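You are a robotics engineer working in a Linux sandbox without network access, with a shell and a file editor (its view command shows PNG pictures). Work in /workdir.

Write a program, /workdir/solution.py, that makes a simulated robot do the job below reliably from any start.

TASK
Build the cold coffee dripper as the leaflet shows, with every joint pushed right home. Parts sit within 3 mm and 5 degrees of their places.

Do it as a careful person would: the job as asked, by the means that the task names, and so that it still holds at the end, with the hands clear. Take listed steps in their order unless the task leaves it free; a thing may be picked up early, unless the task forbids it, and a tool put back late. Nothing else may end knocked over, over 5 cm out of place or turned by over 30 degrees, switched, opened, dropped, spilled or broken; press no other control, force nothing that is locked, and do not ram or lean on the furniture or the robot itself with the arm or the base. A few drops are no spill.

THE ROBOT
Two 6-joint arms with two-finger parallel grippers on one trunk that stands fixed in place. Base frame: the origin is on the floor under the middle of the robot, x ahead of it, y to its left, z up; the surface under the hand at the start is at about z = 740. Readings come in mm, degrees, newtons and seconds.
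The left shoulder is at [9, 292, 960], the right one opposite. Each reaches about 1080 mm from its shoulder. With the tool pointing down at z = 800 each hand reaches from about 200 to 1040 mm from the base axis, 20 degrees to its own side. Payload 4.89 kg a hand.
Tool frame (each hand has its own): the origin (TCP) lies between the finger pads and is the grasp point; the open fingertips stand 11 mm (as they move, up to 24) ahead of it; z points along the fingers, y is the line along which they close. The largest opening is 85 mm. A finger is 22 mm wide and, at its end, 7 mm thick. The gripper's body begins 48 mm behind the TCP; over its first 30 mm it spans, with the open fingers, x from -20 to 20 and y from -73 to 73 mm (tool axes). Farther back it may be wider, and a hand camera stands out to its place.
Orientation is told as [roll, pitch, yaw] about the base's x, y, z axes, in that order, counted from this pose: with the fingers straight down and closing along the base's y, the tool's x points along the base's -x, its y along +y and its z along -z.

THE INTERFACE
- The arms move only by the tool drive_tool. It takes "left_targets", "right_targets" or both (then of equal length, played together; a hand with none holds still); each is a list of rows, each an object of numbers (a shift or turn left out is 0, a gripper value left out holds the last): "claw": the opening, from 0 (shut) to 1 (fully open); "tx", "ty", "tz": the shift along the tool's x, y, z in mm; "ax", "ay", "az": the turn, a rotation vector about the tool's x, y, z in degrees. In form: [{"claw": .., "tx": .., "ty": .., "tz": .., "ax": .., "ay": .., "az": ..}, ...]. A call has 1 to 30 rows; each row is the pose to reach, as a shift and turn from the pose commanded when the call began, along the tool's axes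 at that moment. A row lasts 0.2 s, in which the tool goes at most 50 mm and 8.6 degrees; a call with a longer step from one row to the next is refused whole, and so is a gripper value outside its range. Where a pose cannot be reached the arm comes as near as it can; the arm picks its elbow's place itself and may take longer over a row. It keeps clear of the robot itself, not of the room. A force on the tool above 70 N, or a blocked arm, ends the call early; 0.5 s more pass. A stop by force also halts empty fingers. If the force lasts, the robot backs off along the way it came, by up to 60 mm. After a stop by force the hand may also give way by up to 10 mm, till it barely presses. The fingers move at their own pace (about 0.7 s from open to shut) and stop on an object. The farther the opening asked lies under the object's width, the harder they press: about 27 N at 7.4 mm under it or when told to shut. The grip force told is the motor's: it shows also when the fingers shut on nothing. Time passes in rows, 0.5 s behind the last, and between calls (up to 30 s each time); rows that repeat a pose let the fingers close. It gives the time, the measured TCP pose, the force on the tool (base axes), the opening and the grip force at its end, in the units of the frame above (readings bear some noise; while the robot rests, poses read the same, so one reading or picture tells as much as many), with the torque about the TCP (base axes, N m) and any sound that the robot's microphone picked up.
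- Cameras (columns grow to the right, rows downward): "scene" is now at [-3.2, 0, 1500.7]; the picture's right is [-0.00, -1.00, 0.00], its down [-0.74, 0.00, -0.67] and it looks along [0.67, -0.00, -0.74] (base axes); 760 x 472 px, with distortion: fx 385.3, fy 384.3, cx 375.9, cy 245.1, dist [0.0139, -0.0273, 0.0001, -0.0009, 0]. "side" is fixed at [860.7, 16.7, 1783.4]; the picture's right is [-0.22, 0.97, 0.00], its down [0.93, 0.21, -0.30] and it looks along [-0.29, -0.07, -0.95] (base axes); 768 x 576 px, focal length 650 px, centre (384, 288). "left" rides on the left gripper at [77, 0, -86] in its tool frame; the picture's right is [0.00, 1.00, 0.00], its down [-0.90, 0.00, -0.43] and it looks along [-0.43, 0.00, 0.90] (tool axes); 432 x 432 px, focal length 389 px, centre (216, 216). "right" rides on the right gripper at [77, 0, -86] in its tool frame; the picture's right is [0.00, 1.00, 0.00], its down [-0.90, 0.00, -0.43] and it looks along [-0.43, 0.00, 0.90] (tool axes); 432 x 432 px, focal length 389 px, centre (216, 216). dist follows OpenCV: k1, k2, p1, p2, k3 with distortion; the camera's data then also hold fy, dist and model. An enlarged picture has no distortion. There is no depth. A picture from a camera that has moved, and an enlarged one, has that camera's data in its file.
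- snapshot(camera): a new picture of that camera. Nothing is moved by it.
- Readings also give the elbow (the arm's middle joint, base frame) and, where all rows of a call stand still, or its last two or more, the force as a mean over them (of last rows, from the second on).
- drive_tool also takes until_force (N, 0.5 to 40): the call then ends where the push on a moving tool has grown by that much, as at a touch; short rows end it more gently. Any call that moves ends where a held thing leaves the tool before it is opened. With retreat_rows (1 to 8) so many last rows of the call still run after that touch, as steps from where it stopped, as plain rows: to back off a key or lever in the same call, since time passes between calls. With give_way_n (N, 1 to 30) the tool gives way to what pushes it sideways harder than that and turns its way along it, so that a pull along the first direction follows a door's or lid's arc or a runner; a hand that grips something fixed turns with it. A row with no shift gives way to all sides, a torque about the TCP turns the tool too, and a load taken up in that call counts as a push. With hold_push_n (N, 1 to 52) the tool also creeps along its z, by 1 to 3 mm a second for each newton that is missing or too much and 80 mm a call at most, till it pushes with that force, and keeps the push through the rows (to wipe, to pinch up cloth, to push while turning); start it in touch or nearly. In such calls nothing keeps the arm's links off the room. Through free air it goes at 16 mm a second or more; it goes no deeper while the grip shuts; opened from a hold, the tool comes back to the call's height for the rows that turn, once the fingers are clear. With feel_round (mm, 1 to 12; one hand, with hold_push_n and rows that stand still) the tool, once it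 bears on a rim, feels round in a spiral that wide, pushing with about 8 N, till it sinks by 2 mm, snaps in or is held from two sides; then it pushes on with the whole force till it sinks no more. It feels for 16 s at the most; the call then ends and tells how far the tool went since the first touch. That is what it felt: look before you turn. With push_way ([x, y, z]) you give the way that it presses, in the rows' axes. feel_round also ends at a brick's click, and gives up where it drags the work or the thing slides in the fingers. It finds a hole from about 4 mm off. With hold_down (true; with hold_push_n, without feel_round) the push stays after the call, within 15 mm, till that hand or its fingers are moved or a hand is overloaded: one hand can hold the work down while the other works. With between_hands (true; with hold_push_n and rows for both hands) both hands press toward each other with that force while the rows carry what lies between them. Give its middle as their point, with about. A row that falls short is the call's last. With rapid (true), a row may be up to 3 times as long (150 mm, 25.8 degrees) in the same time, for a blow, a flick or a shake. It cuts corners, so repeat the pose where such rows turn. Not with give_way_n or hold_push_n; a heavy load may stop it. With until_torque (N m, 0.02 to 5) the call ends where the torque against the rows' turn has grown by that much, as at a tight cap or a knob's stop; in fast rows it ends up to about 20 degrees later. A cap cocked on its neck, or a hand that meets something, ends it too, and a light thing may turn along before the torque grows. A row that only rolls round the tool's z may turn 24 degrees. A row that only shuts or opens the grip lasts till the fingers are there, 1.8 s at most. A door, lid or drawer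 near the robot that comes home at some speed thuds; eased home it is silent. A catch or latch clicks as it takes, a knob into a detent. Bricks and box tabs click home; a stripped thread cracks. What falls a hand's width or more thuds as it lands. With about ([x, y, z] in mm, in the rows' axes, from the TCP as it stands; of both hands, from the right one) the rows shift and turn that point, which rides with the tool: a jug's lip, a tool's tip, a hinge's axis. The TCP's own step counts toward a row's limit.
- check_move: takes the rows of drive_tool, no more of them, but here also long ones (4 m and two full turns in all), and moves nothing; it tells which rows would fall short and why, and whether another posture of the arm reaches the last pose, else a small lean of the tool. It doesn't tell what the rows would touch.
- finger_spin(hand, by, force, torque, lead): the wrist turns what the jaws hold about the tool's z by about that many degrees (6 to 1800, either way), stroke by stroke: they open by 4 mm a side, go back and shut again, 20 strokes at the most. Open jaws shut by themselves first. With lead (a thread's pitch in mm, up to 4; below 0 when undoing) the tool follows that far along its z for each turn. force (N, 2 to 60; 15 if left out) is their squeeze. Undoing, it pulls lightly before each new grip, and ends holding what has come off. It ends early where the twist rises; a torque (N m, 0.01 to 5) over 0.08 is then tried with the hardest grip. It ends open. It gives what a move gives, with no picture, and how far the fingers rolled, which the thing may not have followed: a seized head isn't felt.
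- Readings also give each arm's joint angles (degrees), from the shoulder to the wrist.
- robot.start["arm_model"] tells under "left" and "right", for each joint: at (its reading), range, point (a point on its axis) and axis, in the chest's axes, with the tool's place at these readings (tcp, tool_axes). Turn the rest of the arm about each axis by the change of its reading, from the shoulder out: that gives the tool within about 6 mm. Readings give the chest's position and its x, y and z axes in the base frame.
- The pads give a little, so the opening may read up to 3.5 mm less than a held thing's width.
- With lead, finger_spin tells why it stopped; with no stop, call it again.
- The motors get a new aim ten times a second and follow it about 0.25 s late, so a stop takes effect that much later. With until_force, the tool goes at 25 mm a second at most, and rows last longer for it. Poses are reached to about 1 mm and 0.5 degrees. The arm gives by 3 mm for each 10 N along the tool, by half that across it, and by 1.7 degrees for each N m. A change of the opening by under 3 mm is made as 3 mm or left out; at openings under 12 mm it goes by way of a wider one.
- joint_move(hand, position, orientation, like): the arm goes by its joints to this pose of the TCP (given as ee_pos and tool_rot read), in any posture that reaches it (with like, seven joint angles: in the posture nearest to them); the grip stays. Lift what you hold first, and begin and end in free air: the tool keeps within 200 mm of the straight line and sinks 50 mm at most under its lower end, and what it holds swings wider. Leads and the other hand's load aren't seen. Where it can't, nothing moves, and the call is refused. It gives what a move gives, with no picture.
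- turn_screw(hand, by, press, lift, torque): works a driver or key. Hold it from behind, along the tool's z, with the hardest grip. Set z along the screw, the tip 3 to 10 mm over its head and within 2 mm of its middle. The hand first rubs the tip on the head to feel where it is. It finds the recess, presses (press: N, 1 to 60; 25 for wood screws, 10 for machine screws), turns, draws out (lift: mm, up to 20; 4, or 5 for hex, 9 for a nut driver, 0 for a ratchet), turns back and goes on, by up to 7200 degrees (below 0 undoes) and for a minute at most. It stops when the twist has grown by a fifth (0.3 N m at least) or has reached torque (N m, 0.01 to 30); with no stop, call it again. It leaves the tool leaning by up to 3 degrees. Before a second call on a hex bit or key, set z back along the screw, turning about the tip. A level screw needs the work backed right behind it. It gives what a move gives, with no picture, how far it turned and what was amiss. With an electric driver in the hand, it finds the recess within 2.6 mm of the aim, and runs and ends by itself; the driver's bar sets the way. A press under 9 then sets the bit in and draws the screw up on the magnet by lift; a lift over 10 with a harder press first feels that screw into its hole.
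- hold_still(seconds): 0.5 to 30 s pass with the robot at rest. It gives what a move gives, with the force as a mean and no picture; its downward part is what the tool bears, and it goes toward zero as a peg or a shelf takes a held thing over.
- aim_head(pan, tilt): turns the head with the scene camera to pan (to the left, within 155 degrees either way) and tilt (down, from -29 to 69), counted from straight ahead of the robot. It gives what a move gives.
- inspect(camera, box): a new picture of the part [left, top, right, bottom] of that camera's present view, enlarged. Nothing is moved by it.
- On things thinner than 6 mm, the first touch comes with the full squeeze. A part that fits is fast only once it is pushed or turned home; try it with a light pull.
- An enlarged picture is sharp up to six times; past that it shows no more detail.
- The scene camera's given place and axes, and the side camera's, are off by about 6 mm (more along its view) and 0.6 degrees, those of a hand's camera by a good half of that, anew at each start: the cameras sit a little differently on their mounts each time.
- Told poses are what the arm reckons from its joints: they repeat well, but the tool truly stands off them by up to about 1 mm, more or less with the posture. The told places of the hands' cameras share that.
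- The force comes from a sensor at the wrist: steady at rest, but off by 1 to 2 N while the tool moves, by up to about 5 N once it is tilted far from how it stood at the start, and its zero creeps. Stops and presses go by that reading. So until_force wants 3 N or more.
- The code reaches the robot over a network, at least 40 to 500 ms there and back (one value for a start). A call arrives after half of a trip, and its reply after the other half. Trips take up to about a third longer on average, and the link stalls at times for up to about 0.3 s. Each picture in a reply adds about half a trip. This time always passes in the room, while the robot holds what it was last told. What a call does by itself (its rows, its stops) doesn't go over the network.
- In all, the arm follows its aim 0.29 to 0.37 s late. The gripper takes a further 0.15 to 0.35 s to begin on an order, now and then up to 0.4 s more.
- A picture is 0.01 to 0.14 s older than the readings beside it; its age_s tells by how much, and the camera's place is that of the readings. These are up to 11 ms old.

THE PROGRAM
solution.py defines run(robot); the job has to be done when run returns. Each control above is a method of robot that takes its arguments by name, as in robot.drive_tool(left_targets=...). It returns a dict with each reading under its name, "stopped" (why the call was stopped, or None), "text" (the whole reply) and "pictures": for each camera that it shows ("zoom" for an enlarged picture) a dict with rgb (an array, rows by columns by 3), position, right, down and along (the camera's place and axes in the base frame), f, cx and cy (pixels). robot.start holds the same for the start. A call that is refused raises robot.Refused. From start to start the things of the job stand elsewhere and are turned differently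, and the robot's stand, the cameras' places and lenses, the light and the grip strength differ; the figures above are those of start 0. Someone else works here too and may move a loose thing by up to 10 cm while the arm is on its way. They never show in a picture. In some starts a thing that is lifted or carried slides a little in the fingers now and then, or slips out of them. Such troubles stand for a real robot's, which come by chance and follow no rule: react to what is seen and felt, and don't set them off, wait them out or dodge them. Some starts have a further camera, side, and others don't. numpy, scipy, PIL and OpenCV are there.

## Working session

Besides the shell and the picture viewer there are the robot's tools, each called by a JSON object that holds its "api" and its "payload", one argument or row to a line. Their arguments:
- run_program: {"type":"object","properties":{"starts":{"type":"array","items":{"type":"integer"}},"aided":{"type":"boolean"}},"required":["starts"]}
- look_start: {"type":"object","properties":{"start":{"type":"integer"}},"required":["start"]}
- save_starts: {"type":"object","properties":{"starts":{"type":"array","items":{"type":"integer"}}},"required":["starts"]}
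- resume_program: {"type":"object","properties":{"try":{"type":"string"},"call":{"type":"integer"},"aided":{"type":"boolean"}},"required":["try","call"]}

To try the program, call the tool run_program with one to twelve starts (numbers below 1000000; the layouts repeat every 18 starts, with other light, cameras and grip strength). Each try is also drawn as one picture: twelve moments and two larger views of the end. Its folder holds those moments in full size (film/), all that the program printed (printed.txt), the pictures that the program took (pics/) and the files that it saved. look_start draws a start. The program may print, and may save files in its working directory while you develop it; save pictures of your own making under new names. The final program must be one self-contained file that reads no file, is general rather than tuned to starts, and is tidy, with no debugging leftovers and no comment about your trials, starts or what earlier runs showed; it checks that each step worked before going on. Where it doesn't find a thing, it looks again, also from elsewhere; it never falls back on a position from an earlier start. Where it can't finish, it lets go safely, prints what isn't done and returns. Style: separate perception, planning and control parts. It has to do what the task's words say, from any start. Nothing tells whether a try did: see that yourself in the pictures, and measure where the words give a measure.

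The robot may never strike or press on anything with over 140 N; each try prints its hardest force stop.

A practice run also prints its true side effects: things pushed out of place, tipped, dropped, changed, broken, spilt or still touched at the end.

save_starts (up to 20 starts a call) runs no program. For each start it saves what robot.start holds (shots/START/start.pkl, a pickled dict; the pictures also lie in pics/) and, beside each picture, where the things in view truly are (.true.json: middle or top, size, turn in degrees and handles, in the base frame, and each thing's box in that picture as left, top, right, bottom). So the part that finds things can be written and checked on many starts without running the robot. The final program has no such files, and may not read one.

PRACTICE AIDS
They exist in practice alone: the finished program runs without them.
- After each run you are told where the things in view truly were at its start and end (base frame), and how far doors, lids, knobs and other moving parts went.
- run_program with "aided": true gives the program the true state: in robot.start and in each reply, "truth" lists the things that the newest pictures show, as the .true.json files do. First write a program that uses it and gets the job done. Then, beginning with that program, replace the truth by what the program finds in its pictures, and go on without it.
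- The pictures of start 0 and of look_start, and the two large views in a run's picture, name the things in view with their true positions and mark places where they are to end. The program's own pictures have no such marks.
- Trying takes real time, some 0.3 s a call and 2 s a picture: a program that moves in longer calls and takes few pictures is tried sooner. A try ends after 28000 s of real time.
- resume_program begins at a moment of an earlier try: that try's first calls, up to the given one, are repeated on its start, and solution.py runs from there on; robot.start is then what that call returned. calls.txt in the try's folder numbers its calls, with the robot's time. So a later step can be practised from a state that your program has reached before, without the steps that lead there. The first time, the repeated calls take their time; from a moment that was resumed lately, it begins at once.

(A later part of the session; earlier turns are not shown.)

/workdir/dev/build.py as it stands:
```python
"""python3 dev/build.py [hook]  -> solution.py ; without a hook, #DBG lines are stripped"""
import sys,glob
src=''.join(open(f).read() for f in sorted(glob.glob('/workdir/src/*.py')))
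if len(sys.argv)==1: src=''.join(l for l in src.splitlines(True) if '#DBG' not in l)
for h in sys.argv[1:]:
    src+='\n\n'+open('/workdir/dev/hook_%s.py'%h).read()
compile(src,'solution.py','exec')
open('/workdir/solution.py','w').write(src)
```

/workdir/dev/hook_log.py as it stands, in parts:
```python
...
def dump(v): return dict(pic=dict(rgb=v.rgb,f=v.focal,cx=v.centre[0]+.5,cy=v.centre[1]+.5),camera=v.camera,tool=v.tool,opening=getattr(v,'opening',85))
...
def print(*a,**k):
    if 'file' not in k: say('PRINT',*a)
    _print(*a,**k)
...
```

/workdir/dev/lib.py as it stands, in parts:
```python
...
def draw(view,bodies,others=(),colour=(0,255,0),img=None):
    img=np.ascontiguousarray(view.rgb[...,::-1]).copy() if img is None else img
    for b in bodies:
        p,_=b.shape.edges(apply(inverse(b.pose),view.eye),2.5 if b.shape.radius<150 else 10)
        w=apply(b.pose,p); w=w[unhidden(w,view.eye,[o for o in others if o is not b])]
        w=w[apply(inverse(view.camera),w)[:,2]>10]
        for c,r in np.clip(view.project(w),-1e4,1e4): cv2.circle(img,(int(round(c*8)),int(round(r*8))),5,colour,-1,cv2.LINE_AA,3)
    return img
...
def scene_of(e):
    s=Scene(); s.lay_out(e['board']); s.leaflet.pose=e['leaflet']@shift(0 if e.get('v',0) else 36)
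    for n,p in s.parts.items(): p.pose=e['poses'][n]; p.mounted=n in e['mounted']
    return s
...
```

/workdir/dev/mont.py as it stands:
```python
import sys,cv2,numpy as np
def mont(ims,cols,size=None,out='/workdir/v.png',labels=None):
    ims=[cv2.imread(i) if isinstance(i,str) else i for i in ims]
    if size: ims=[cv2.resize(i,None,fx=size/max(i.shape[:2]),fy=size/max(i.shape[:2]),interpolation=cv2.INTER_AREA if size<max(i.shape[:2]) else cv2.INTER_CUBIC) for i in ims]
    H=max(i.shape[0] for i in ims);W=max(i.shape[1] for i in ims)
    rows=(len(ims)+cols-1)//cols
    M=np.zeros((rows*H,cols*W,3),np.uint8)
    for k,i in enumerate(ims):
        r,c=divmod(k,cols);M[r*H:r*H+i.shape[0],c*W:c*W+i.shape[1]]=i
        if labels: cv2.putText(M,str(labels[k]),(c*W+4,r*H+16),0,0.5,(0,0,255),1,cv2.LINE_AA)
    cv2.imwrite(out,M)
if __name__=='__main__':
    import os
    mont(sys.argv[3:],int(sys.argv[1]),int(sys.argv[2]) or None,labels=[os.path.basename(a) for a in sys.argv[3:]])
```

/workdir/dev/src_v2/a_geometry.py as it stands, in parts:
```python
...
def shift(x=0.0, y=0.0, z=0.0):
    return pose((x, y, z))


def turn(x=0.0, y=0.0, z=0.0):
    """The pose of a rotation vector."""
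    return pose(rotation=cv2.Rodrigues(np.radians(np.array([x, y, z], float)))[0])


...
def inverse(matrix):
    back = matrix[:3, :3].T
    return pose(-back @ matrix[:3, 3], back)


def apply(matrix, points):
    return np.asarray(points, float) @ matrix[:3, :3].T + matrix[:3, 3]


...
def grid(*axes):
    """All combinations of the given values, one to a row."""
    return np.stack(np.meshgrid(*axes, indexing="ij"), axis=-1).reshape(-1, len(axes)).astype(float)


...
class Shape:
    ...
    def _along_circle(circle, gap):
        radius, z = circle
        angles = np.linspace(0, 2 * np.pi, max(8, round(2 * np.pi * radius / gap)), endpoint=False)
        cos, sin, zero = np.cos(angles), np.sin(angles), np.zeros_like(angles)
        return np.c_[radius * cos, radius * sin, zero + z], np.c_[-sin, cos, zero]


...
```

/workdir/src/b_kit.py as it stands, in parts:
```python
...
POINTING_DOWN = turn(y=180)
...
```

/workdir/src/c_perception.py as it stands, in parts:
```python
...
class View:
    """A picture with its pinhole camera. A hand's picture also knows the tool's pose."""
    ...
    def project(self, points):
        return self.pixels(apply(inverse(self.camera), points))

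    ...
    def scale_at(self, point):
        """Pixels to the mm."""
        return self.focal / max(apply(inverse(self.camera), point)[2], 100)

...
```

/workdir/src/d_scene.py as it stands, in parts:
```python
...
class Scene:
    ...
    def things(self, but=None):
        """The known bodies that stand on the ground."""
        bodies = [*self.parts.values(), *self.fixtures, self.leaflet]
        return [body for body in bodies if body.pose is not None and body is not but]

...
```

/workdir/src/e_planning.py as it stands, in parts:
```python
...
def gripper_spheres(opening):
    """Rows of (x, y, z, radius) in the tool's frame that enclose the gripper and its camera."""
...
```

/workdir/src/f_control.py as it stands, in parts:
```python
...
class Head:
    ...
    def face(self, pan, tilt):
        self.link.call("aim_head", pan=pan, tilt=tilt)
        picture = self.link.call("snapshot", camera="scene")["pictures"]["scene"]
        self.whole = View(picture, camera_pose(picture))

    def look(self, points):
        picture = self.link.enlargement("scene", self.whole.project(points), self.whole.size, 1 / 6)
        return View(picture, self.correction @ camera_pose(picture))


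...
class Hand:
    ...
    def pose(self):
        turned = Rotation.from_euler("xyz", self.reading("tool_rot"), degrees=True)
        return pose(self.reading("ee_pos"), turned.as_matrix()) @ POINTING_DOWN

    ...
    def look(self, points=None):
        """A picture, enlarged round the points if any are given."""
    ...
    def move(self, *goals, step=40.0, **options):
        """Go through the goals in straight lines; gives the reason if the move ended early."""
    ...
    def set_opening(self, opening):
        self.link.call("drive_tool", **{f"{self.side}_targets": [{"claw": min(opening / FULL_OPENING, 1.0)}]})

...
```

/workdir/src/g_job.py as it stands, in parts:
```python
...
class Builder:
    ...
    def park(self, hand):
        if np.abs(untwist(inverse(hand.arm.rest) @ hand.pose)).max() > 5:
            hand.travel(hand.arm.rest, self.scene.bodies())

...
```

```bash
cd /workdir && ls dev runs runs/016* && cat dev/lib.py dev/hook_log.py dev/hook_exp.py dev/ed.py && tail -20 runs/016*/printed.txt && tail -8 runs/016*/calls.txt | cut -c1-400
```

```text
dev:
build.py
cal.pkl
cal0.pkl
core0.py
ed.py
hook_drop.py
hook_exp.py
hook_log.py
hook_scatter.py
hook_survey.py
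lib.py
mont.py
probe_lib.py
show.py
sol.py
src_v1
src_v2
sum.py
t1.py
t10.py
t11.py
t12.py
t13.py
t14.py
t15.py
t16.py
t17.py
t18.py
t19.py
t2.py
t20.py
t21.py
t22.py
t23.py
t24.py
t25.py
t26.py
t3.py
t4.py
t5.py
t6.py
t7.py

runs:
002_start4
003_start0
004_start0
005_start0
006_start4
007_start0
007_start1
007_start10
007_start11
007_start12
007_start13
007_start16
007_start2
007_start3
007_start7
007_start8
007_start9
008_start0
008_start3
009_start0
009_start3
009_start4
010_start0
011_start0
012_start1
012_start12
012_start13
012_start16
012_start2
012_start4
012_start7
012_start9
013_start10
013_start11
013_start14
013_start5
013_start6
013_start8
014_start0
015_start15
015_start16
015_start17
015_start3
015_start6
015_start9
016_start3

runs/016_start3:
calls.txt
film
film.png
k0.png
k1.png
pics
printed.txt
solution.py
import glob,sys,pickle,time,json,os
sys.path.insert(0,'/workdir/dev')
exec(''.join(open(f).read() for f in sorted(glob.glob('/workdir/src/*.py'))))
from mont import mont
np.set_printoptions(precision=2,suppress=True,linewidth=180)
def draw(view,bodies,others=(),colour=(0,255,0),img=None):
    img=np.ascontiguousarray(view.rgb[...,::-1]).copy() if img is None else img
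    for b in bodies:
        p,_=b.shape.edges(apply(inverse(b.pose),view.eye),2.5 if b.shape.radius<150 else 10)
        w=apply(b.pose,p); w=w[unhidden(w,view.eye,[o for o in others if o is not b])]
        w=w[apply(inverse(view.camera),w)[:,2]>10]
        for c,r in np.clip(view.project(w),-1e4,1e4): cv2.circle(img,(int(round(c*8)),int(round(r*8))),5,colour,-1,cv2.LINE_AA,3)
    return img
def undump(d): return View(d['pic'],d['camera'],d['tool'],d.get('opening',85.))
NAMES={'beaker':'coffee beaker','wide plank':'wide plank','narrow plank':'narrow plank','filter cup':'filter cup','spreader':'drip spreader','tank':'drip tank','lid':'drip tank lid'}
def truth(k):
    T={}
    for f in glob.glob(f'/workdir/shots/{k%18}/pics/*.true.json'):
        for t in json.load(open(f))['things']: T[t['name']]=t
    return T
def load_scene(path):
    D=pickle.load(open(path,'rb')); s=Scene(); b=D['base']; b=shift(*b[:3,3])@turn(z=untwist(b)[5]); s.put_base(b); s.leaflet.pose=D['leaflet_pose']
    return s,[undump(d) for d in D['survey']]
def note(*a): pass
def scene_of(e):
    s=Scene(); s.lay_out(e['board']); s.leaflet.pose=e['leaflet']@shift(0 if e.get('v',0) else 36)
    for n,p in s.parts.items(): p.pose=e['poses'][n]; p.mounted=n in e['mounted']
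    return s
def overlay(e):
    s=scene_of(e); out=[]
    for d in e['views']:
        v=undump(d); bodies=[p for p in s.tower if p.name!=e['part']]; img=None
        own=[]
        if e['part']:
            f=e['fits'][0][0]
            if f is not None: own=[Body(s.parts[e['part']].shape,f)]
        if e['kind'] in('held','tower'): img=draw(v,bodies,bodies+own,(255,0,255))
        elif not own: img=draw(v,[p for p in s.parts.values() if p.pose is not None],[],(255,0,255))
        out.append(draw(v,own,bodies,img=img))
    return out
import pickle,time,traceback,re
np.set_printoptions(precision=1,suppress=True,linewidth=200)
LOG=[];B=None;TRUE={}
NAMES={'beaker':'coffee beaker','wide plank':'wide plank','narrow plank':'narrow plank','filter cup':'filter cup','spreader':'drip spreader','tank':'drip tank','lid':'drip tank lid','base':'dripper base'}
def dump(v): return dict(pic=dict(rgb=v.rgb,f=v.focal,cx=v.centre[0]+.5,cy=v.centre[1]+.5),camera=v.camera,tool=v.tool,opening=getattr(v,'opening',85))
def say(*a):
    with open('log.txt','a') as f: print(f"{B.link.state['time_s']:6.1f} c{B.link.n}",*a,file=f)
def vs_truth(part,P):
    if P is None: return 'None'
    c=apply(P,part.shape.middle); n=NAMES.get(part.name,' '.join(part.name.split()[1:]))
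    ts=[t for t in B.link.state.get('truth') or [] if t['name']==n]
    s=f'at {c} tilt {angle_between(P[:3,2],UP):.1f}'
    if not ts: return s
    t=min(ts,key=lambda t:np.linalg.norm(c-t['centre']))
    return s+f" err {c-t['centre']} true tilt {t['tilt']}"
def F(h): return np.array(h.reading('contact_force'))
def note(kind,*a):
    views=a[-1] if isinstance(a[-1],list) else None
    e=dict(v=1,kind=kind,t=B.link.state['time_s'],poses={n:p.pose for n,p in B.scene.parts.items()},mounted=[p.name for p in B.scene.tower],board=B.scene.board.pose,leaflet=B.scene.leaflet.pose,truth=B.link.state.get('truth'),
           part=next((x.name for x in a if isinstance(x,Part)),None),fits=[(x.pose,x.support) for x in a if isinstance(x,Fit)])
    if views: e['views']=[dump(v) for v in views]
    LOG.append(e)
    if kind=='find': say(kind,a[0],a[1].name,f'{a[2].support:.2f}',vs_truth(a[1],a[2].pose))
    elif kind=='calibrate': say(kind,a[0].side,untwist(inverse(HAND_CAMERA)@a[0].mount),np.round(untwist(a[1].pose),2).tolist(),f'{a[1].support:.2f}')
    elif kind in('measure','recheck'): say(kind,a[0].name,f'{a[1].support:.2f}',vs_truth(a[0],a[1].pose),'moved',a[1].pose[:3,3]-a[0].pose[:3,3])
    elif kind=='plan': say(kind,a[0].name,'LR'[a[1].arm.sign<0],f'cost {a[1].cost:.1f} lean {angle_between(a[1].grip[:3,2],-UP):.0f} w {a[1].width:.0f} tooltilt {angle_between((a[1].start@a[1].grip)[:3,2],-UP):.0f} open {a[1].opening:.0f}')
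    elif kind=='gripped': say(kind,a[0].name,a[1].opening,a[1].reading('finger_force'),F(a[1]))
    elif kind=='slide': say(kind,f'slid {a[0].support:.2f} fast {a[1].support:.2f}',untwist(inverse(B.busy_hand.pose)@a[0].pose@inverse(B.busy_hand.load.pose)))
    elif kind=='align': say(kind,f'{a[1].support:.2f}',a[1].pose[:3,3]-B.scene.carriers(a[0])[0].pose[:3,3],f'yaw {untwist(a[1].move)[5]:.1f}')
    elif kind=='held':
        p,h,f=a[:3]; e['load']=h.load.pose; say(kind,p.name,f'w {h.opening} sup {f.support:.2f} slid',untwist(inverse(h.pose)@f.pose@inverse(h.load.pose)))
    elif kind=='tower': say(kind,a[0].name,f'{a[1].support:.2f} off',untwist(inverse(B.scene.seat_of(a[0]))@a[1].pose)[:5 if a[0].shape.is_round else 6],vs_truth(a[0],a[1].pose))
    elif kind in('hover','touch','push','felt','pressed'):
        p,h,home=a[:3]; say(kind,p.name,'off',h.pose[:3,3]-home[:3,3],untwist(inverse(home)@h.pose)[3:],'F',F(h),'w',h.opening,'|',B.link.last[:200] if kind=='push' else '')
    elif kind in('slip','opened'): say(kind,'at',a[0].pose[:3,3],'w',a[0].opening,'F',F(a[0]),'from',a[0].load.origin[:3,3] if a[0].load else '')
    elif kind=='final': say(kind,a[0].name,f'{a[1].support:.2f} off {a[2]:.1f}',vs_truth(a[0],a[1].pose))
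    elif kind=='board': say(kind,f'{a[0].support:.2f}',untwist(inverse(B.scene.board.pose)@a[0].pose))
    elif kind=='relocate': say(kind,f'{a[0].support:.2f} here {a[1].support:.2f}',untwist(inverse(B.scene.base.pose)@a[0].pose))
    elif kind=='say': say(*a)
    else: say(kind,e['part'] or '')
_call=Link.call
def call(self,control,**k):
    r=_call(self,control,**k); self.n=getattr(self,'n',0)+1
    t=r['text']; self.last=re.sub(r'\s*\(?(left|right|The)?:? ?(arm.s )?joints allow.*','',' '.join(l for l in t.splitlines() if not l.startswith(('left_','right_','time_s','chest','head pan')) and 'joints allow' not in l))
    if 'heard' in t or 'sound' in t or 'click' in t or 'thud' in t: say('SOUND',re.findall(r'heard[^\n]*',t))
    return r
Link.call=call;Link.n=0
_print=print
def print(*a,**k):
    if 'file' not in k: say('PRINT',*a)
    _print(*a,**k)
_run=run
_init=Builder.__init__
def init(self,robot):
    global B; B=self; _init(self,robot)
Builder.__init__=init
_vinit=View.__init__
def vinit(self,picture,camera,tool=None,opening=None): _vinit(self,picture,camera,tool,opening); self.opening=opening
View.__init__=vinit
def run(robot):
    try: _run(robot)
    except Exception: print(traceback.format_exc()[-1500:])
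    say('END cpu',time.process_time()); pickle.dump(LOG,open('log.pkl','wb'))
from PIL import Image
np.set_printoptions(precision=1,suppress=True,linewidth=200)
def note(*a): pass
def run(robot):
    link=Link(robot); link.state['pictures']={'right':None}
    link.state.setdefault('arm_model',{'right':{'point':[[60,-420,0]]}})
    h=Hand(link,'right'); p0=h.pose
    s=h.move(h.aim@shift(z=50),step=5,until_force=5)
    print(s,untwist(inverse(p0)@h.pose),h.reading('contact_force'),h.reading('wrist_torque'),h.pose[:3,3]); print(link.state['text'][-500:])
    Image.fromarray(robot.inspect(camera='scene',box=[420,120,546,198])['pictures']['zoom']['rgb']).save('k0.png')
    Image.fromarray(robot.snapshot(camera='right')['pictures']['right']['rgb']).save('k1.png')
def sub(path,a,b,count=1):
    path='/workdir/'+path; s=open(path).read(); assert a in s,(path,a); open(path,'w').write(s.replace(a,b,count))
def between(path,a,b,new):
    path='/workdir/'+path; s=open(path).read(); i=s.index(a); j=len(s) if b is None else s.index(b,i); open(path,'w').write(s[:i]+new+s[j:])
stopped in row 9 (right hand): the force on the tool changed by as much as was asked; the commanded pose now lies on the row's line, as far along as the tool got [ 0.4  1.2 34.4 -0.2 -0.1  0. ] [-0.9, 1.0, 2.0] [-0.23, -0.16, 0.1] [ 694.3 -249.9  794. ]
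, 0.1]
right_width: 85.3
right_finger_force: 0.1
right_joint angles: [-7.5, 51.0, 0.0, 70.7, 82.3, 61.0, 50.9]
right_elbow: [389.0, -456.0, 1227.0]
right joints allow a turn about the tool's z of: [120.0, -220.0]
chest position: [0.0, 0.1, 960.1]
chest axes: [[1.0, 0.0, 0.0], [0.0, 1.0, 0.0], [0.0, 0.0, 1.0]]
head pan, tilt: [0.0, 50.0]
stopped in row 9 (right hand): the force on the tool changed by as much as was asked; the commanded pose now lies on the row's line, as far along as the tool got
420 1152.9 s drive_tool
421 1153.0 s inspect
422 1159.6 s drive_tool
423 1159.7 s inspect
424 1161.2 s drive_tool
425 1163.6 s drive_tool
426 1163.7 s inspect
427 1164.0 s snapshot
```

```bash
cd /workdir && cat dev/hook_drop.py dev/hook_scatter.py dev/sum.py dev/t20.py dev/t14.py
```

```text
# stress test of the recovery: the test itself drops parts and falsifies beliefs
_take=Builder.take; DROPPED=set(); RNG=None
def take(self,part,plan):
    global RNG
    if RNG is None: RNG=np.random.default_rng(int(abs(self.scene.base.pose[0,3])*1000))
    h=_take(self,part,plan)
    if part.name not in DROPPED and RNG.random()<0.75:
        DROPPED.add(part.name)
        way=unit((self.scene.base.middle-h.pose[:3,3])*(1,1,0))*RNG.uniform(0,50); up=RNG.uniform(15,110)
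        if isinstance(part.shape,Upright): way=way+RNG.normal(0,6,3)*(1,1,0)
        h.move(shift(z=up)@h.aim,shift(*way[:2],up)@h.aim@turn(*RNG.normal(0,5,2),0))
        say('DROP',part.name,f'up {up+35:.0f}',way)
        w=h.opening; h.set_opening(w+8); h.move(shift(z=80)@h.aim) if h.load is None else Hand.drive(h,[h.aim]) 
        L=h.load; h.load=None; h.move(shift(z=50)@h.aim); h.set_opening(0)
        raise Trouble('test drop')
    DROPPED.add(part.name)
    return h
Builder.take=take
# drop-only test: every part is dropped, sought again, and taken again as far as the plan for its seat
def scatter(self):
    scene=self.scene; self.prepare(); rng=np.random.default_rng(int(abs(scene.base.pose[0,3])*1000))
    saved=scene.seat_of
    scene.seat_of=lambda part: scene.base.pose@part.seat
    def fetch(part):
        for _ in range(3):
            self.measure(part); seat=scene.seat_of(part)
            plan=plan_transfer(self.arms,part,seat,scene,HOLDS[part.shape])
            if plan: return self.take(part,plan)
            note('stuck',part); plan,goal=plan_detour(self.arms,part,seat,scene)
            if not plan: break
            say('DETOUR',part.name); self.lay_down(self.take(part,plan),part,goal@plan.goal_turn)
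        raise Trouble('it cannot be gripped where it lies')
    order=scene.loose; rng.shuffle(order)
    for part in order[:8]:
        try:
            h=persist(part.name,lambda: fetch(part),2)
            way=rng.normal(0,10,2); up=rng.uniform(0,60)
            h.move(shift(z=up)@h.aim,shift(*way,up)@h.aim@turn(*rng.normal(0,7,2),0))
            say('DROP',part.name,f'up {up+35:.0f}',way)
            h.load=None; h.set_opening(h.opening+8); h.move(shift(z=60)@h.aim)
            h=persist(part.name,lambda: fetch(part),3)
            self.measure_load(h,part); say('FAKE GOT',part.name)
            place=min(scene.free_places(part),key=lambda p:np.linalg.norm(p-h.pose[:2,3]))
            self.lay_down(h,part,h.load.origin)
        except Trouble as t:
            say('FAKE FAILED',part.name,t)
            for h in self.hands:
                if h.load is not None: h.let_go()
Builder.build=scatter
"""sum.py RUN : condensed log"""
import sys,glob,re
for d in sorted(glob.glob(f'/workdir/runs/{sys.argv[1]}_start*'),key=lambda d:int(d.split('start')[1])):
    try: L=open(d+'/log.txt').read().splitlines()
    except FileNotFoundError: print(d,'no log'); continue
    print('==',d.split('/')[-1],L[-1][:30])
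    first=True;npress={}
    for l in L:
        w=l.split(); k=w[2] if len(w)>2 else ''
        num=lambda pat,i=1: (lambda m: float(m.group(i)) if m else None)(re.search(pat,l))
        show=k in('PRINT','slip','SOUND') and 'is built' not in l or not re.match(r' *\d',l)
        if k=='survey': show=not first; first=False
        if k=='find': show=(num(r' (\d\.\d\d) ') or 0)<0.62
        if k in('measure','recheck','tower','align','calibrate'): show=(num(r' (\d\.\d\d)( |$)') or 0)<0.65
        if k=='held': v=[float(x) for x in re.findall(r'-?\d+\.\d*',l.split('slid')[1])]; show=max(map(abs,v))>1.5 or num(r'sup (\S+)')<0.65
        if k=='plan': show=num(r'cost (\S+)')>6 or abs(num(r'lean (\S+)'))>15
        if k=='push': z=float(re.findall(r'-?\d+\.\d*',l.split('off')[1])[2]); show=z>6.2 or z<-2
        if k=='pressed': 
            n=l.split('pressed ')[1].split(' off')[0]; npress[n]=npress.get(n,0)+1; show=npress[n]==(4 if 'plank' in n else 2)
        if k=='final': show=num(r' (\d\.\d\d) ')<0.5 or num(r'off (\S+)')>2
        if k in('relocate','DROP','FAKE'): show=True
        if k=='board': show=num(r' (\d\.\d\d) ')<0.5
        if show: print(l[:int(sys.argv[2]) if len(sys.argv)>2 else 150])
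"""replay the surveys of logs through find: t20.py RUN [starts]"""
exec(open('/workdir/dev/lib.py').read())
def tname(p): return NAMES.get(p.name,' '.join(p.name.split()[1:]))
def err(p,P,T):
    ts=[t for t in T if t['name']==tname(p)]
    if P is None or not ts: return 'none' if P is None else 'notruth'
    c=apply(P,p.shape.middle); t=min(ts,key=lambda t:np.linalg.norm(c-t['centre'])); d=np.linalg.norm(c-t['centre']); tilt=angle_between(P[:3,2],UP)
    dt=min(abs(tilt-t['tilt']),abs(180-tilt-t['tilt']) if not p.shape.is_round or p.shape is BEAKER else 999)
    return f"{'ok ' if d<5 and dt<6 else 'BAD'} d {d:.1f} tilt {tilt:.0f}/{t['tilt']}"
if __name__=='__main__':
  for f in sorted(glob.glob(f'/workdir/runs/{sys.argv[1]}_*/log.pkl')):
    k=f.split('start')[1].split('/')[0]
    if sys.argv[2:] and k not in sys.argv[2:]: continue
    L=pickle.load(open(f,'rb')); seen=set(); alltruth={}
    for i,e in enumerate(L):
        if e['kind']!='survey': continue
        s=scene_of(e); T=next((x['truth'] for x in L[i:] if x['truth']),[])
        key=tuple(p.name for p in s.loose if p.pose is None)+(len(s.tower),len(e['views']))
        if key in seen: continue
        seen.add(key); V=[undump(d) for d in e['views']]; t0=time.time(); out=[]
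        def note(kind,stage,p,found):
            r=err(p,found.pose,T)
            if stage!='check' and (stage[0]=='a' or r[:2]!='ok' or found.support<QUICK.enough) or stage=='check' and (found.support<0.55 or r[:2]!='ok'): out.append(f'   {stage[:5]} {p.name} {found.support:.2f} {r}')
        sc=1.3 if len(V)>12 else 1
        s.find(V)
        print(k,f"t {e['t']:.0f} views {len(V)} cpu {time.time()-t0:.0f}",*out,sep='\n' if len(out)>1 else ' ',flush=True)
exec(open('/workdir/dev/lib.py').read())
cv2.setNumThreads(1)
st=pickle.load(open('shots/0/start.pkl','rb')); arms=[Arm(h,st) for h in('left','right')]
def d(tr): return 'NONE' if tr is None else f"{'LR'[tr.arm.sign<0]}{tr.cost:.1f}/{tr.hold.lean}/{tr.opening-tr.hold.width:.0f}"
for k in map(int,sys.argv[1:]):
    s,views=load_scene(glob.glob(f'runs/00[67]_start{k}/survey.pkl')[0])
    for n,P in pickle.load(open(f'/tmp/poses{k}.pkl','rb')).items(): s.parts[n].pose=P if n!='base' and P is None else (P if n=='base' else s.settled(s.parts[n].shape,P))
    o=[];t1=time.time()
    for p in s.loose:
        if p.pose is None: o.append(p.name+' MISSING')
        else:
            tr=plan_transfer(arms,p,s.seat_of(p),s.things(p),s.grounds(),HOLDS[p.shape]); o.append(d(tr))
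            if tr is None:
                t=time.time(); tr,g=plan_detour(arms,p,s.seat_of(p),s); o.append(f'[{p.name} detour {d(tr)} {time.time()-t:.0f}s]')
        p.pose=s.seat_of(p); p.mounted=True; plan_press(arms,p,s)
    print(k,f'{time.time()-t1:.0f}s',' '.join(o),flush=True)
```

```bash
cd /workdir && cat dev/t26.py; grep -n "c42[0-9]\|c41[0-9]" runs/015_start3/log.txt | cut -c1-220
```

```text
exec(open('/workdir/dev/lib.py').read())
L=pickle.load(open('/workdir/runs/015_start3/log.pkl','rb')); st=pickle.load(open('shots/3/start.pkl','rb')); arm=Arm('right',st)
for e in L:
    if e['kind']=='recheck' and 1150<e['t']<1215:
        s=scene_of(e); d=e['views'][0]; p=s.parts['tank']; sp=gripper_spheres(d['opening'])
        tools=np.array([d['tool']@shift(z=z) for z in (25,45,60,70,75)])
        print(e['t'],d['opening'],tools[-1][:3,3],tools[-1][:3,2])
        for b in s.bodies(but=p):
            c=clearance(arm,tools,sp,[b])
            if c.min()<15: print('  ',getattr(b,'name',type(b.shape).__name__),b.middle,c)
        print('  own',clearance(arm,tools,sp,[Body(p.shape,e['fits'][0][0])]))
201:1137.9 c412 slide slid 0.86 fast 0.84 [-0.   0.1  0.1 -0.  -0.5 -0.1]
202:1137.9 c412 held tank w 57.1 sup 0.84 slid [ 0.   0.1  0.1 -0.  -0.2 -0. ]
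203:1143.4 c415 opened at [ 687.7 -210.2  804.6] w 71.6 F [-0.2  0.1 -0.5] from 
204:1152.9 c421 measure tank 0.83 at [ 669.9 -213.5  779. ] tilt 90.6 err [-0.1  0.5  0. ] true tilt 90 moved [ -9.7  -8.  -14.5]
205:1152.9 c421 plan tank R cost 8.2 lean 45 w 58 tooltilt 47 open 85
206:1159.6 c423 recheck tank 0.85 at [ 669.9 -213.7  779.3] tilt 90.7 err [-0.1  0.3  0.3] true tilt 90 moved [ 0.  -0.2 -0. ]
207:1166.3 c427 PRINT Trouble with tank: the fingers did not get to it.
```

View /workdir/runs/016_start3/k0.png

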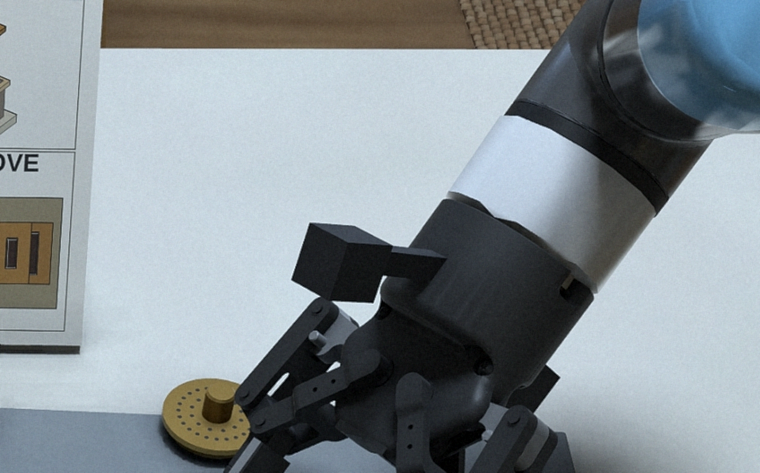

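View /workdir/runs/016_start3/k1.png

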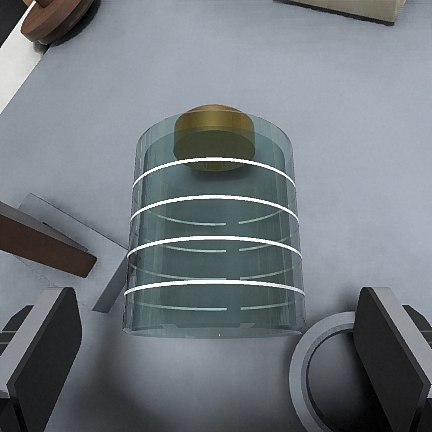

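```bash
cd /workdir && ls runs/016_start3/pics | tail -6; cat runs/016_start3/printed.txt | head -5; OMP_NUM_THREADS=1 python3 dev/t26.py
```

```text
478_zoom.json
478_zoom.png
479_right.json
479_right.png
stopped in row 9 (right hand): the force on the tool changed by as much as was asked; the commanded pose now lies on the row's line, as far along as the tool got [ 0.4  1.2 34.4 -0.2 -0.1  0. ] [-0.9, 1.0, 2.0] [-0.23, -0.16, 0.1] [ 694.3 -249.9  794. ]
, 0.1]
right_width: 85.3
right_finger_force: 0.1
right_joint angles: [-7.5, 51.0, 0.0, 70.7, 82.3, 61.0, 50.9]
1159.6 85.0 [ 685.96 -241.96  784.1 ] [-0.49  0.55 -0.67]
   left short upright [ 603.6  -251.4   800.94] [41.92 28.36 19.37 14.05 11.22]
   Turned [ 732.53 -269.45  760.92] [19.09  9.65 10.19 10.47  9.34]
   Block [679.09  -5.55 744.92] [40.58 27.11 17.01 10.28  6.91]
  own [30.68 18.01 13.44 13.39 13.42]
1185.7 85.0 [ 686.  -242.5  783.8] [-0.49  0.55 -0.67]
   left short upright [ 603.6  -251.4   800.94] [42.29 28.6  19.44 14.12 11.46]
   Turned [ 732.53 -269.45  760.92] [18.79  9.17  9.69  9.97  8.98]
   Block [679.09  -5.55 744.92] [40.36 26.92 16.84 10.12  6.76]
  own [30.71 17.8  13.37 13.3  13.3 ]
1209.8 70.3 [ 682.58 -242.86  784.13] [-0.16  0.72 -0.68]
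   left short upright [ 603.6  -251.4   800.94] [31.29 20.41 16.05 12.01 10.4 ]
   right short upright [ 599.33 -321.39  801.  ] [13.05 12.65  8.95  6.8   6.06]
   Block [ 603.42 -251.26  756.07] [42.55 25.43 14.06  7.11  3.93]
   Block [679.09  -5.55 744.92] [39.18 25.62 15.44  8.66  5.27]
  own [21.48  8.84  5.39  5.42  5.38]
```

```bash
cd /workdir && cat > dev/t27.py <<'E'
exec(open('/workdir/dev/lib.py').read())
L=pickle.load(open('/workdir/runs/015_start3/log.pkl','rb'))
e=next(e for e in L if e['kind']=='recheck' and 1150<e['t']<1165)
s=scene_of(e); T=e['views'][0]['tool']@shift(0.4,1.2,25+34.4); print(T[:3,3])
J=json.load(open('runs/016_start3/pics/478_zoom.json')); print(J)
img=cv2.imread('runs/016_start3/pics/478_zoom.png')
ring=min(s.fixtures,key=lambda b:np.linalg.norm(b.middle-T[:3,3]))
print(apply(inverse(T)@ring.pose,ring.shape._along_circle((21.2,22),10)[0]))
E
OMP_NUM_THREADS=1 python3 dev/t27.py
```

```text
[ 694.59 -249.76  794.57]
{'position': [-5.2, 0.1, 1497.6], 'right': [0.0008, -1.0, 0.0], 'down': [-0.7661, -0.0006, -0.6427], 'along': [0.6427, 0.0005, -0.7661], 'f': 2316.2, 'cx': -265.9, 'cy': 756.5, 'age_s': 0.042}
[[-39.73  47.16 -25.4 ]
 [-32.41  50.07 -19.  ]
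 [-25.79  48.29 -11.51]
 [-21.4   42.23  -4.66]
 [-20.23  33.29  -0.  ]
 [-22.55  23.51   1.38]
 [-27.83  15.13  -0.82]
 [-34.87  10.08  -6.1 ]
 [-42.04   9.5  -13.25]
 [-47.71  13.53 -20.63]
 [-50.58  21.25 -26.56]
 [-49.99  30.89 -29.67]
 [-46.07  40.24 -29.25]]
```

```bash
cd /workdir && cat >> dev/t27.py <<'E'
cam=pose(J['position'],Rotation.from_matrix(np.array([J['right'],J['down'],J['along']]).T).as_matrix())
v=View(dict(rgb=img[...,::-1],f=J['f'],cx=J['cx'],cy=J['cy']),cam)
big=cv2.copyMakeBorder(np.clip(img*1.6,0,255).astype(np.uint8),0,250,0,0,cv2.BORDER_CONSTANT)
for x,y,z,r in gripper_spheres(85):
    c=apply(T,(x,y,z)); p=v.project(c); cv2.circle(big,tuple(int(a) for a in p),int(r*v.scale_at(c)),(0,255,0),1)
for q in ((-77,0,-86),(77,0,-86),(-50,0,-100)):
    p=v.project(apply(T,q)); cv2.circle(big,tuple(int(a) for a in p),4,(0,0,255),-1)
for b in s.things():
    for p in v.project(apply(b.pose,b.shape.hull)): cv2.circle(big,tuple(int(a) for a in np.clip(p,-1e4,1e4)),1,(255,0,255),-1)
cv2.imwrite('v.png',big)
E
OMP_NUM_THREADS=1 python3 dev/t27.py >/dev/null; ls runs/016_start3/film
```

```text
00_0s.png
01_40s.png
02_67s.png
03_109s.png
04_167s.png
05_247s.png
06_308s.png
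07_477s.png
08_626s.png
09_888s.png
10_1046s.png
11_1164s.png
```

View /workdir/v.png

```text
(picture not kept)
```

```bash
cd /workdir && cat > dev/hook_exp.py <<'E'
import pickle
def note(*a): pass
def run(robot):
    b=Builder(robot); h=b.hands[0]; b.park(b.hands[1]); b.park(h); b.head.face(0,35); out=[]
    for yaw,op in ((90,85),(0,85),(90,40),(0,40),(0,0)):
        T=shift(520,0,1000)@turn(y=35)@turn(z=yaw)@POINTING_DOWN
        h.set_opening(op); h.move(T)
        v=b.head.look(apply(T,grid((-130,130),(-130,130),(30,-200))))
        out.append((v.rgb,v.camera,v.focal,v.centre,h.pose,h.opening))
    pickle.dump(out,open('g.pkl','wb'))
E
python3 dev/build.py exp
```

```text
(no output)
```

{"api": "run_program", "payload": {
  "starts": [0],
  "aided": true
}}

```text
start 0: the program ran to its end; ended at 31 s after 19 calls; force stops 0; side effects: none; picture: runs/017_start0/film.png
truly, at the start (base frame, mm): dripper base middle [645.0, -47.0, 761.0], turned -89.0 degrees; coffee beaker middle [528.0, 95.0, 786.0], turned 42.0 degrees; tall upright middle [610.0, 203.0, 807.0], turned -89.0 degrees; tall upright middle [609.0, 273.0, 807.0], turned -89.0 degrees; wide plank middle [773.0, 33.0, 756.0], turned 88.0 degrees; short upright middle [619.0, -297.0, 801.0], turned -89.0 degrees; short upright middle [620.0, -367.0, 801.0], turned -89.0 degrees; narrow plank middle [801.0, -168.0, 756.0], turned 54.0 degrees; filter cup middle [735.0, 330.0, 782.0], turned 111.0 degrees; drip spreader middle [692.0, -327.0, 762.0], turned -111.0 degrees; drip tank middle [804.0, -290.0, 792.0], turned 56.0 degrees; drip tank lid middle [523.0, -167.0, 763.0], turned -178.0 degrees; coffee dripper parts board middle [675.0, -46.0, 756.0],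 turned -89.0 degrees
truly, at the end (base frame, mm): dripper base middle [645.0, -47.0, 761.0], turned -89.0 degrees; coffee beaker middle [528.0, 95.0, 786.0], turned 42.0 degrees; tall upright middle [610.0, 203.0, 807.0], turned -89.0 degrees; tall upright middle [609.0, 273.0, 807.0], turned -89.0 degrees; wide plank middle [773.0, 33.0, 756.0], turned 88.0 degrees; short upright middle [619.0, -297.0, 801.0], turned -89.0 degrees; short upright middle [620.0, -367.0, 801.0], turned -89.0 degrees; narrow plank middle [801.0, -168.0, 756.0], turned 54.0 degrees; filter cup middle [735.0, 330.0, 782.0], turned 111.0 degrees; drip spreader middle [692.0, -327.0, 762.0], turned -111.0 degrees; drip tank middle [804.0, -290.0, 792.0], turned 56.0 degrees; drip tank lid middle [523.0, -167.0, 763.0], turned -178.0 degrees; coffee dripper parts board middle [675.0, -46.0, 756.0], turned -89.0 degrees
```

```bash
cd /workdir && cat > dev/t28.py <<'E'
exec(open('/workdir/dev/lib.py').read())
ims=[]
for rgb,cam,f,c,T,op in pickle.load(open('runs/017_start0/g.pkl','rb')):
    v=View(dict(rgb=rgb,f=f,cx=c[0]+.5,cy=c[1]+.5),cam); im=np.clip(rgb[...,::-1]*1.5,0,255).astype(np.uint8).copy()
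    for x,y,z,r in gripper_spheres(op):
        p=apply(T,(x,y,z)); cv2.circle(im,tuple(int(a) for a in v.project(p)),int(r*v.scale_at(p)),(0,255,0),1)
    ims.append(im)
cv2.imwrite('v.png',np.vstack([np.hstack(ims[:2]),np.hstack(ims[3:5])]))
E
OMP_NUM_THREADS=1 python3 dev/t28.py
```

```text
(no output)
```

View /workdir/v.png

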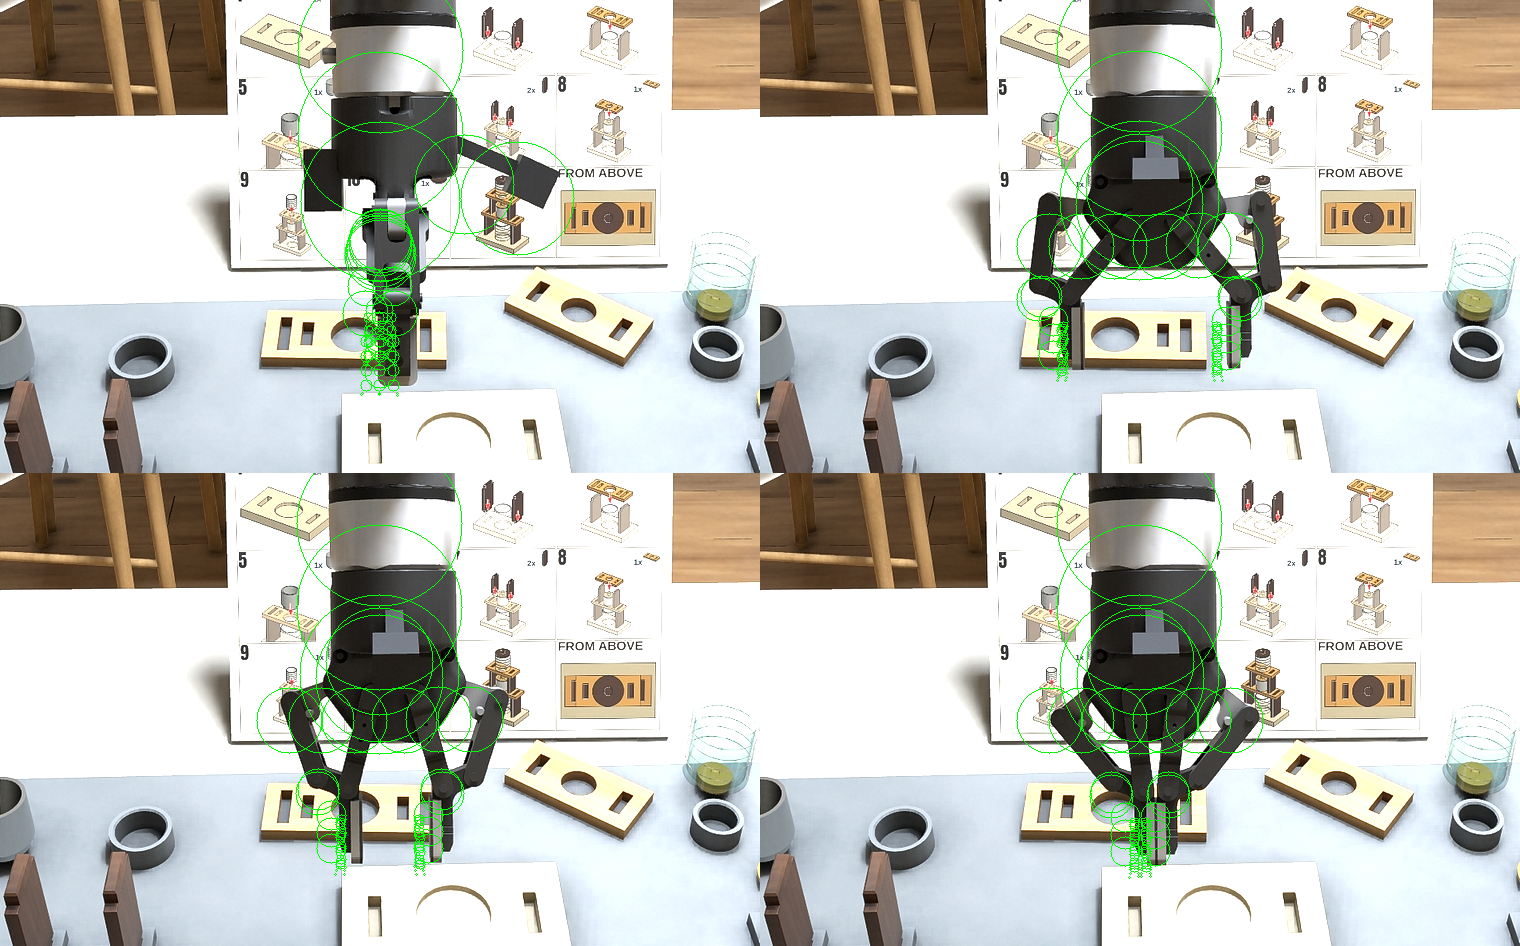

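```bash
cd /workdir && cat > dev/t27.py <<'E'
exec(open('/workdir/dev/lib.py').read())
L=pickle.load(open('/workdir/runs/015_start3/log.pkl','rb'))
e=next(e for e in L if e['kind']=='recheck' and 1150<e['t']<1165)
s=scene_of(e); d=e['views'][0]; T=d['tool']@shift(0.4,1.2,25+34.4)
J=json.load(open('runs/016_start3/pics/479_right.json'))
img=cv2.imread('runs/016_start3/pics/479_right.png')
cam=T@inverse(d['tool'])@d['camera']
v=View(dict(rgb=cv2.resize(img[...,::-1],None,fx=2,fy=2),f=J['f']*2,cx=J['cx']*2,cy=J['cy']*2),cam)
im=draw(v,s.things())
for x,y,z,r in gripper_spheres(85)[:56]:
    p=apply(T,(x,y,z))
    if z>-30: cv2.circle(im,tuple(int(a) for a in v.project(p)),int(r*v.focal/apply(inverse(cam),p)[2]),(0,0,255),1)
rgb,cam,f,c,T,op=pickle.load(open('runs/017_start0/g.pkl','rb'))[0]
ims=[]
for i in (0,1):
    rgb,cam,f,c,T,op=pickle.load(open('runs/017_start0/g.pkl','rb'))[i]
    v=View(dict(rgb=cv2.resize(rgb,None,fx=2,fy=2),f=f*2,cx=2*(c[0]+.5+16),cy=2*(c[1]+.5-9)),cam); g=np.clip(v.rgb[...,::-1]*2.2,0,255).astype(np.uint8).copy()
    for x,y,z,r in gripper_spheres(op):
        p=apply(T,(x,y,z)); cv2.circle(g,tuple(int(a) for a in v.project(p)),int(r*v.scale_at(p)),(0,255,0),1)
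    ims.append(g[:864,520:1080])
cv2.imwrite('v.png',np.hstack([im]+ims))
E
OMP_NUM_THREADS=1 python3 dev/t27.py
```

```text
(no output)
```

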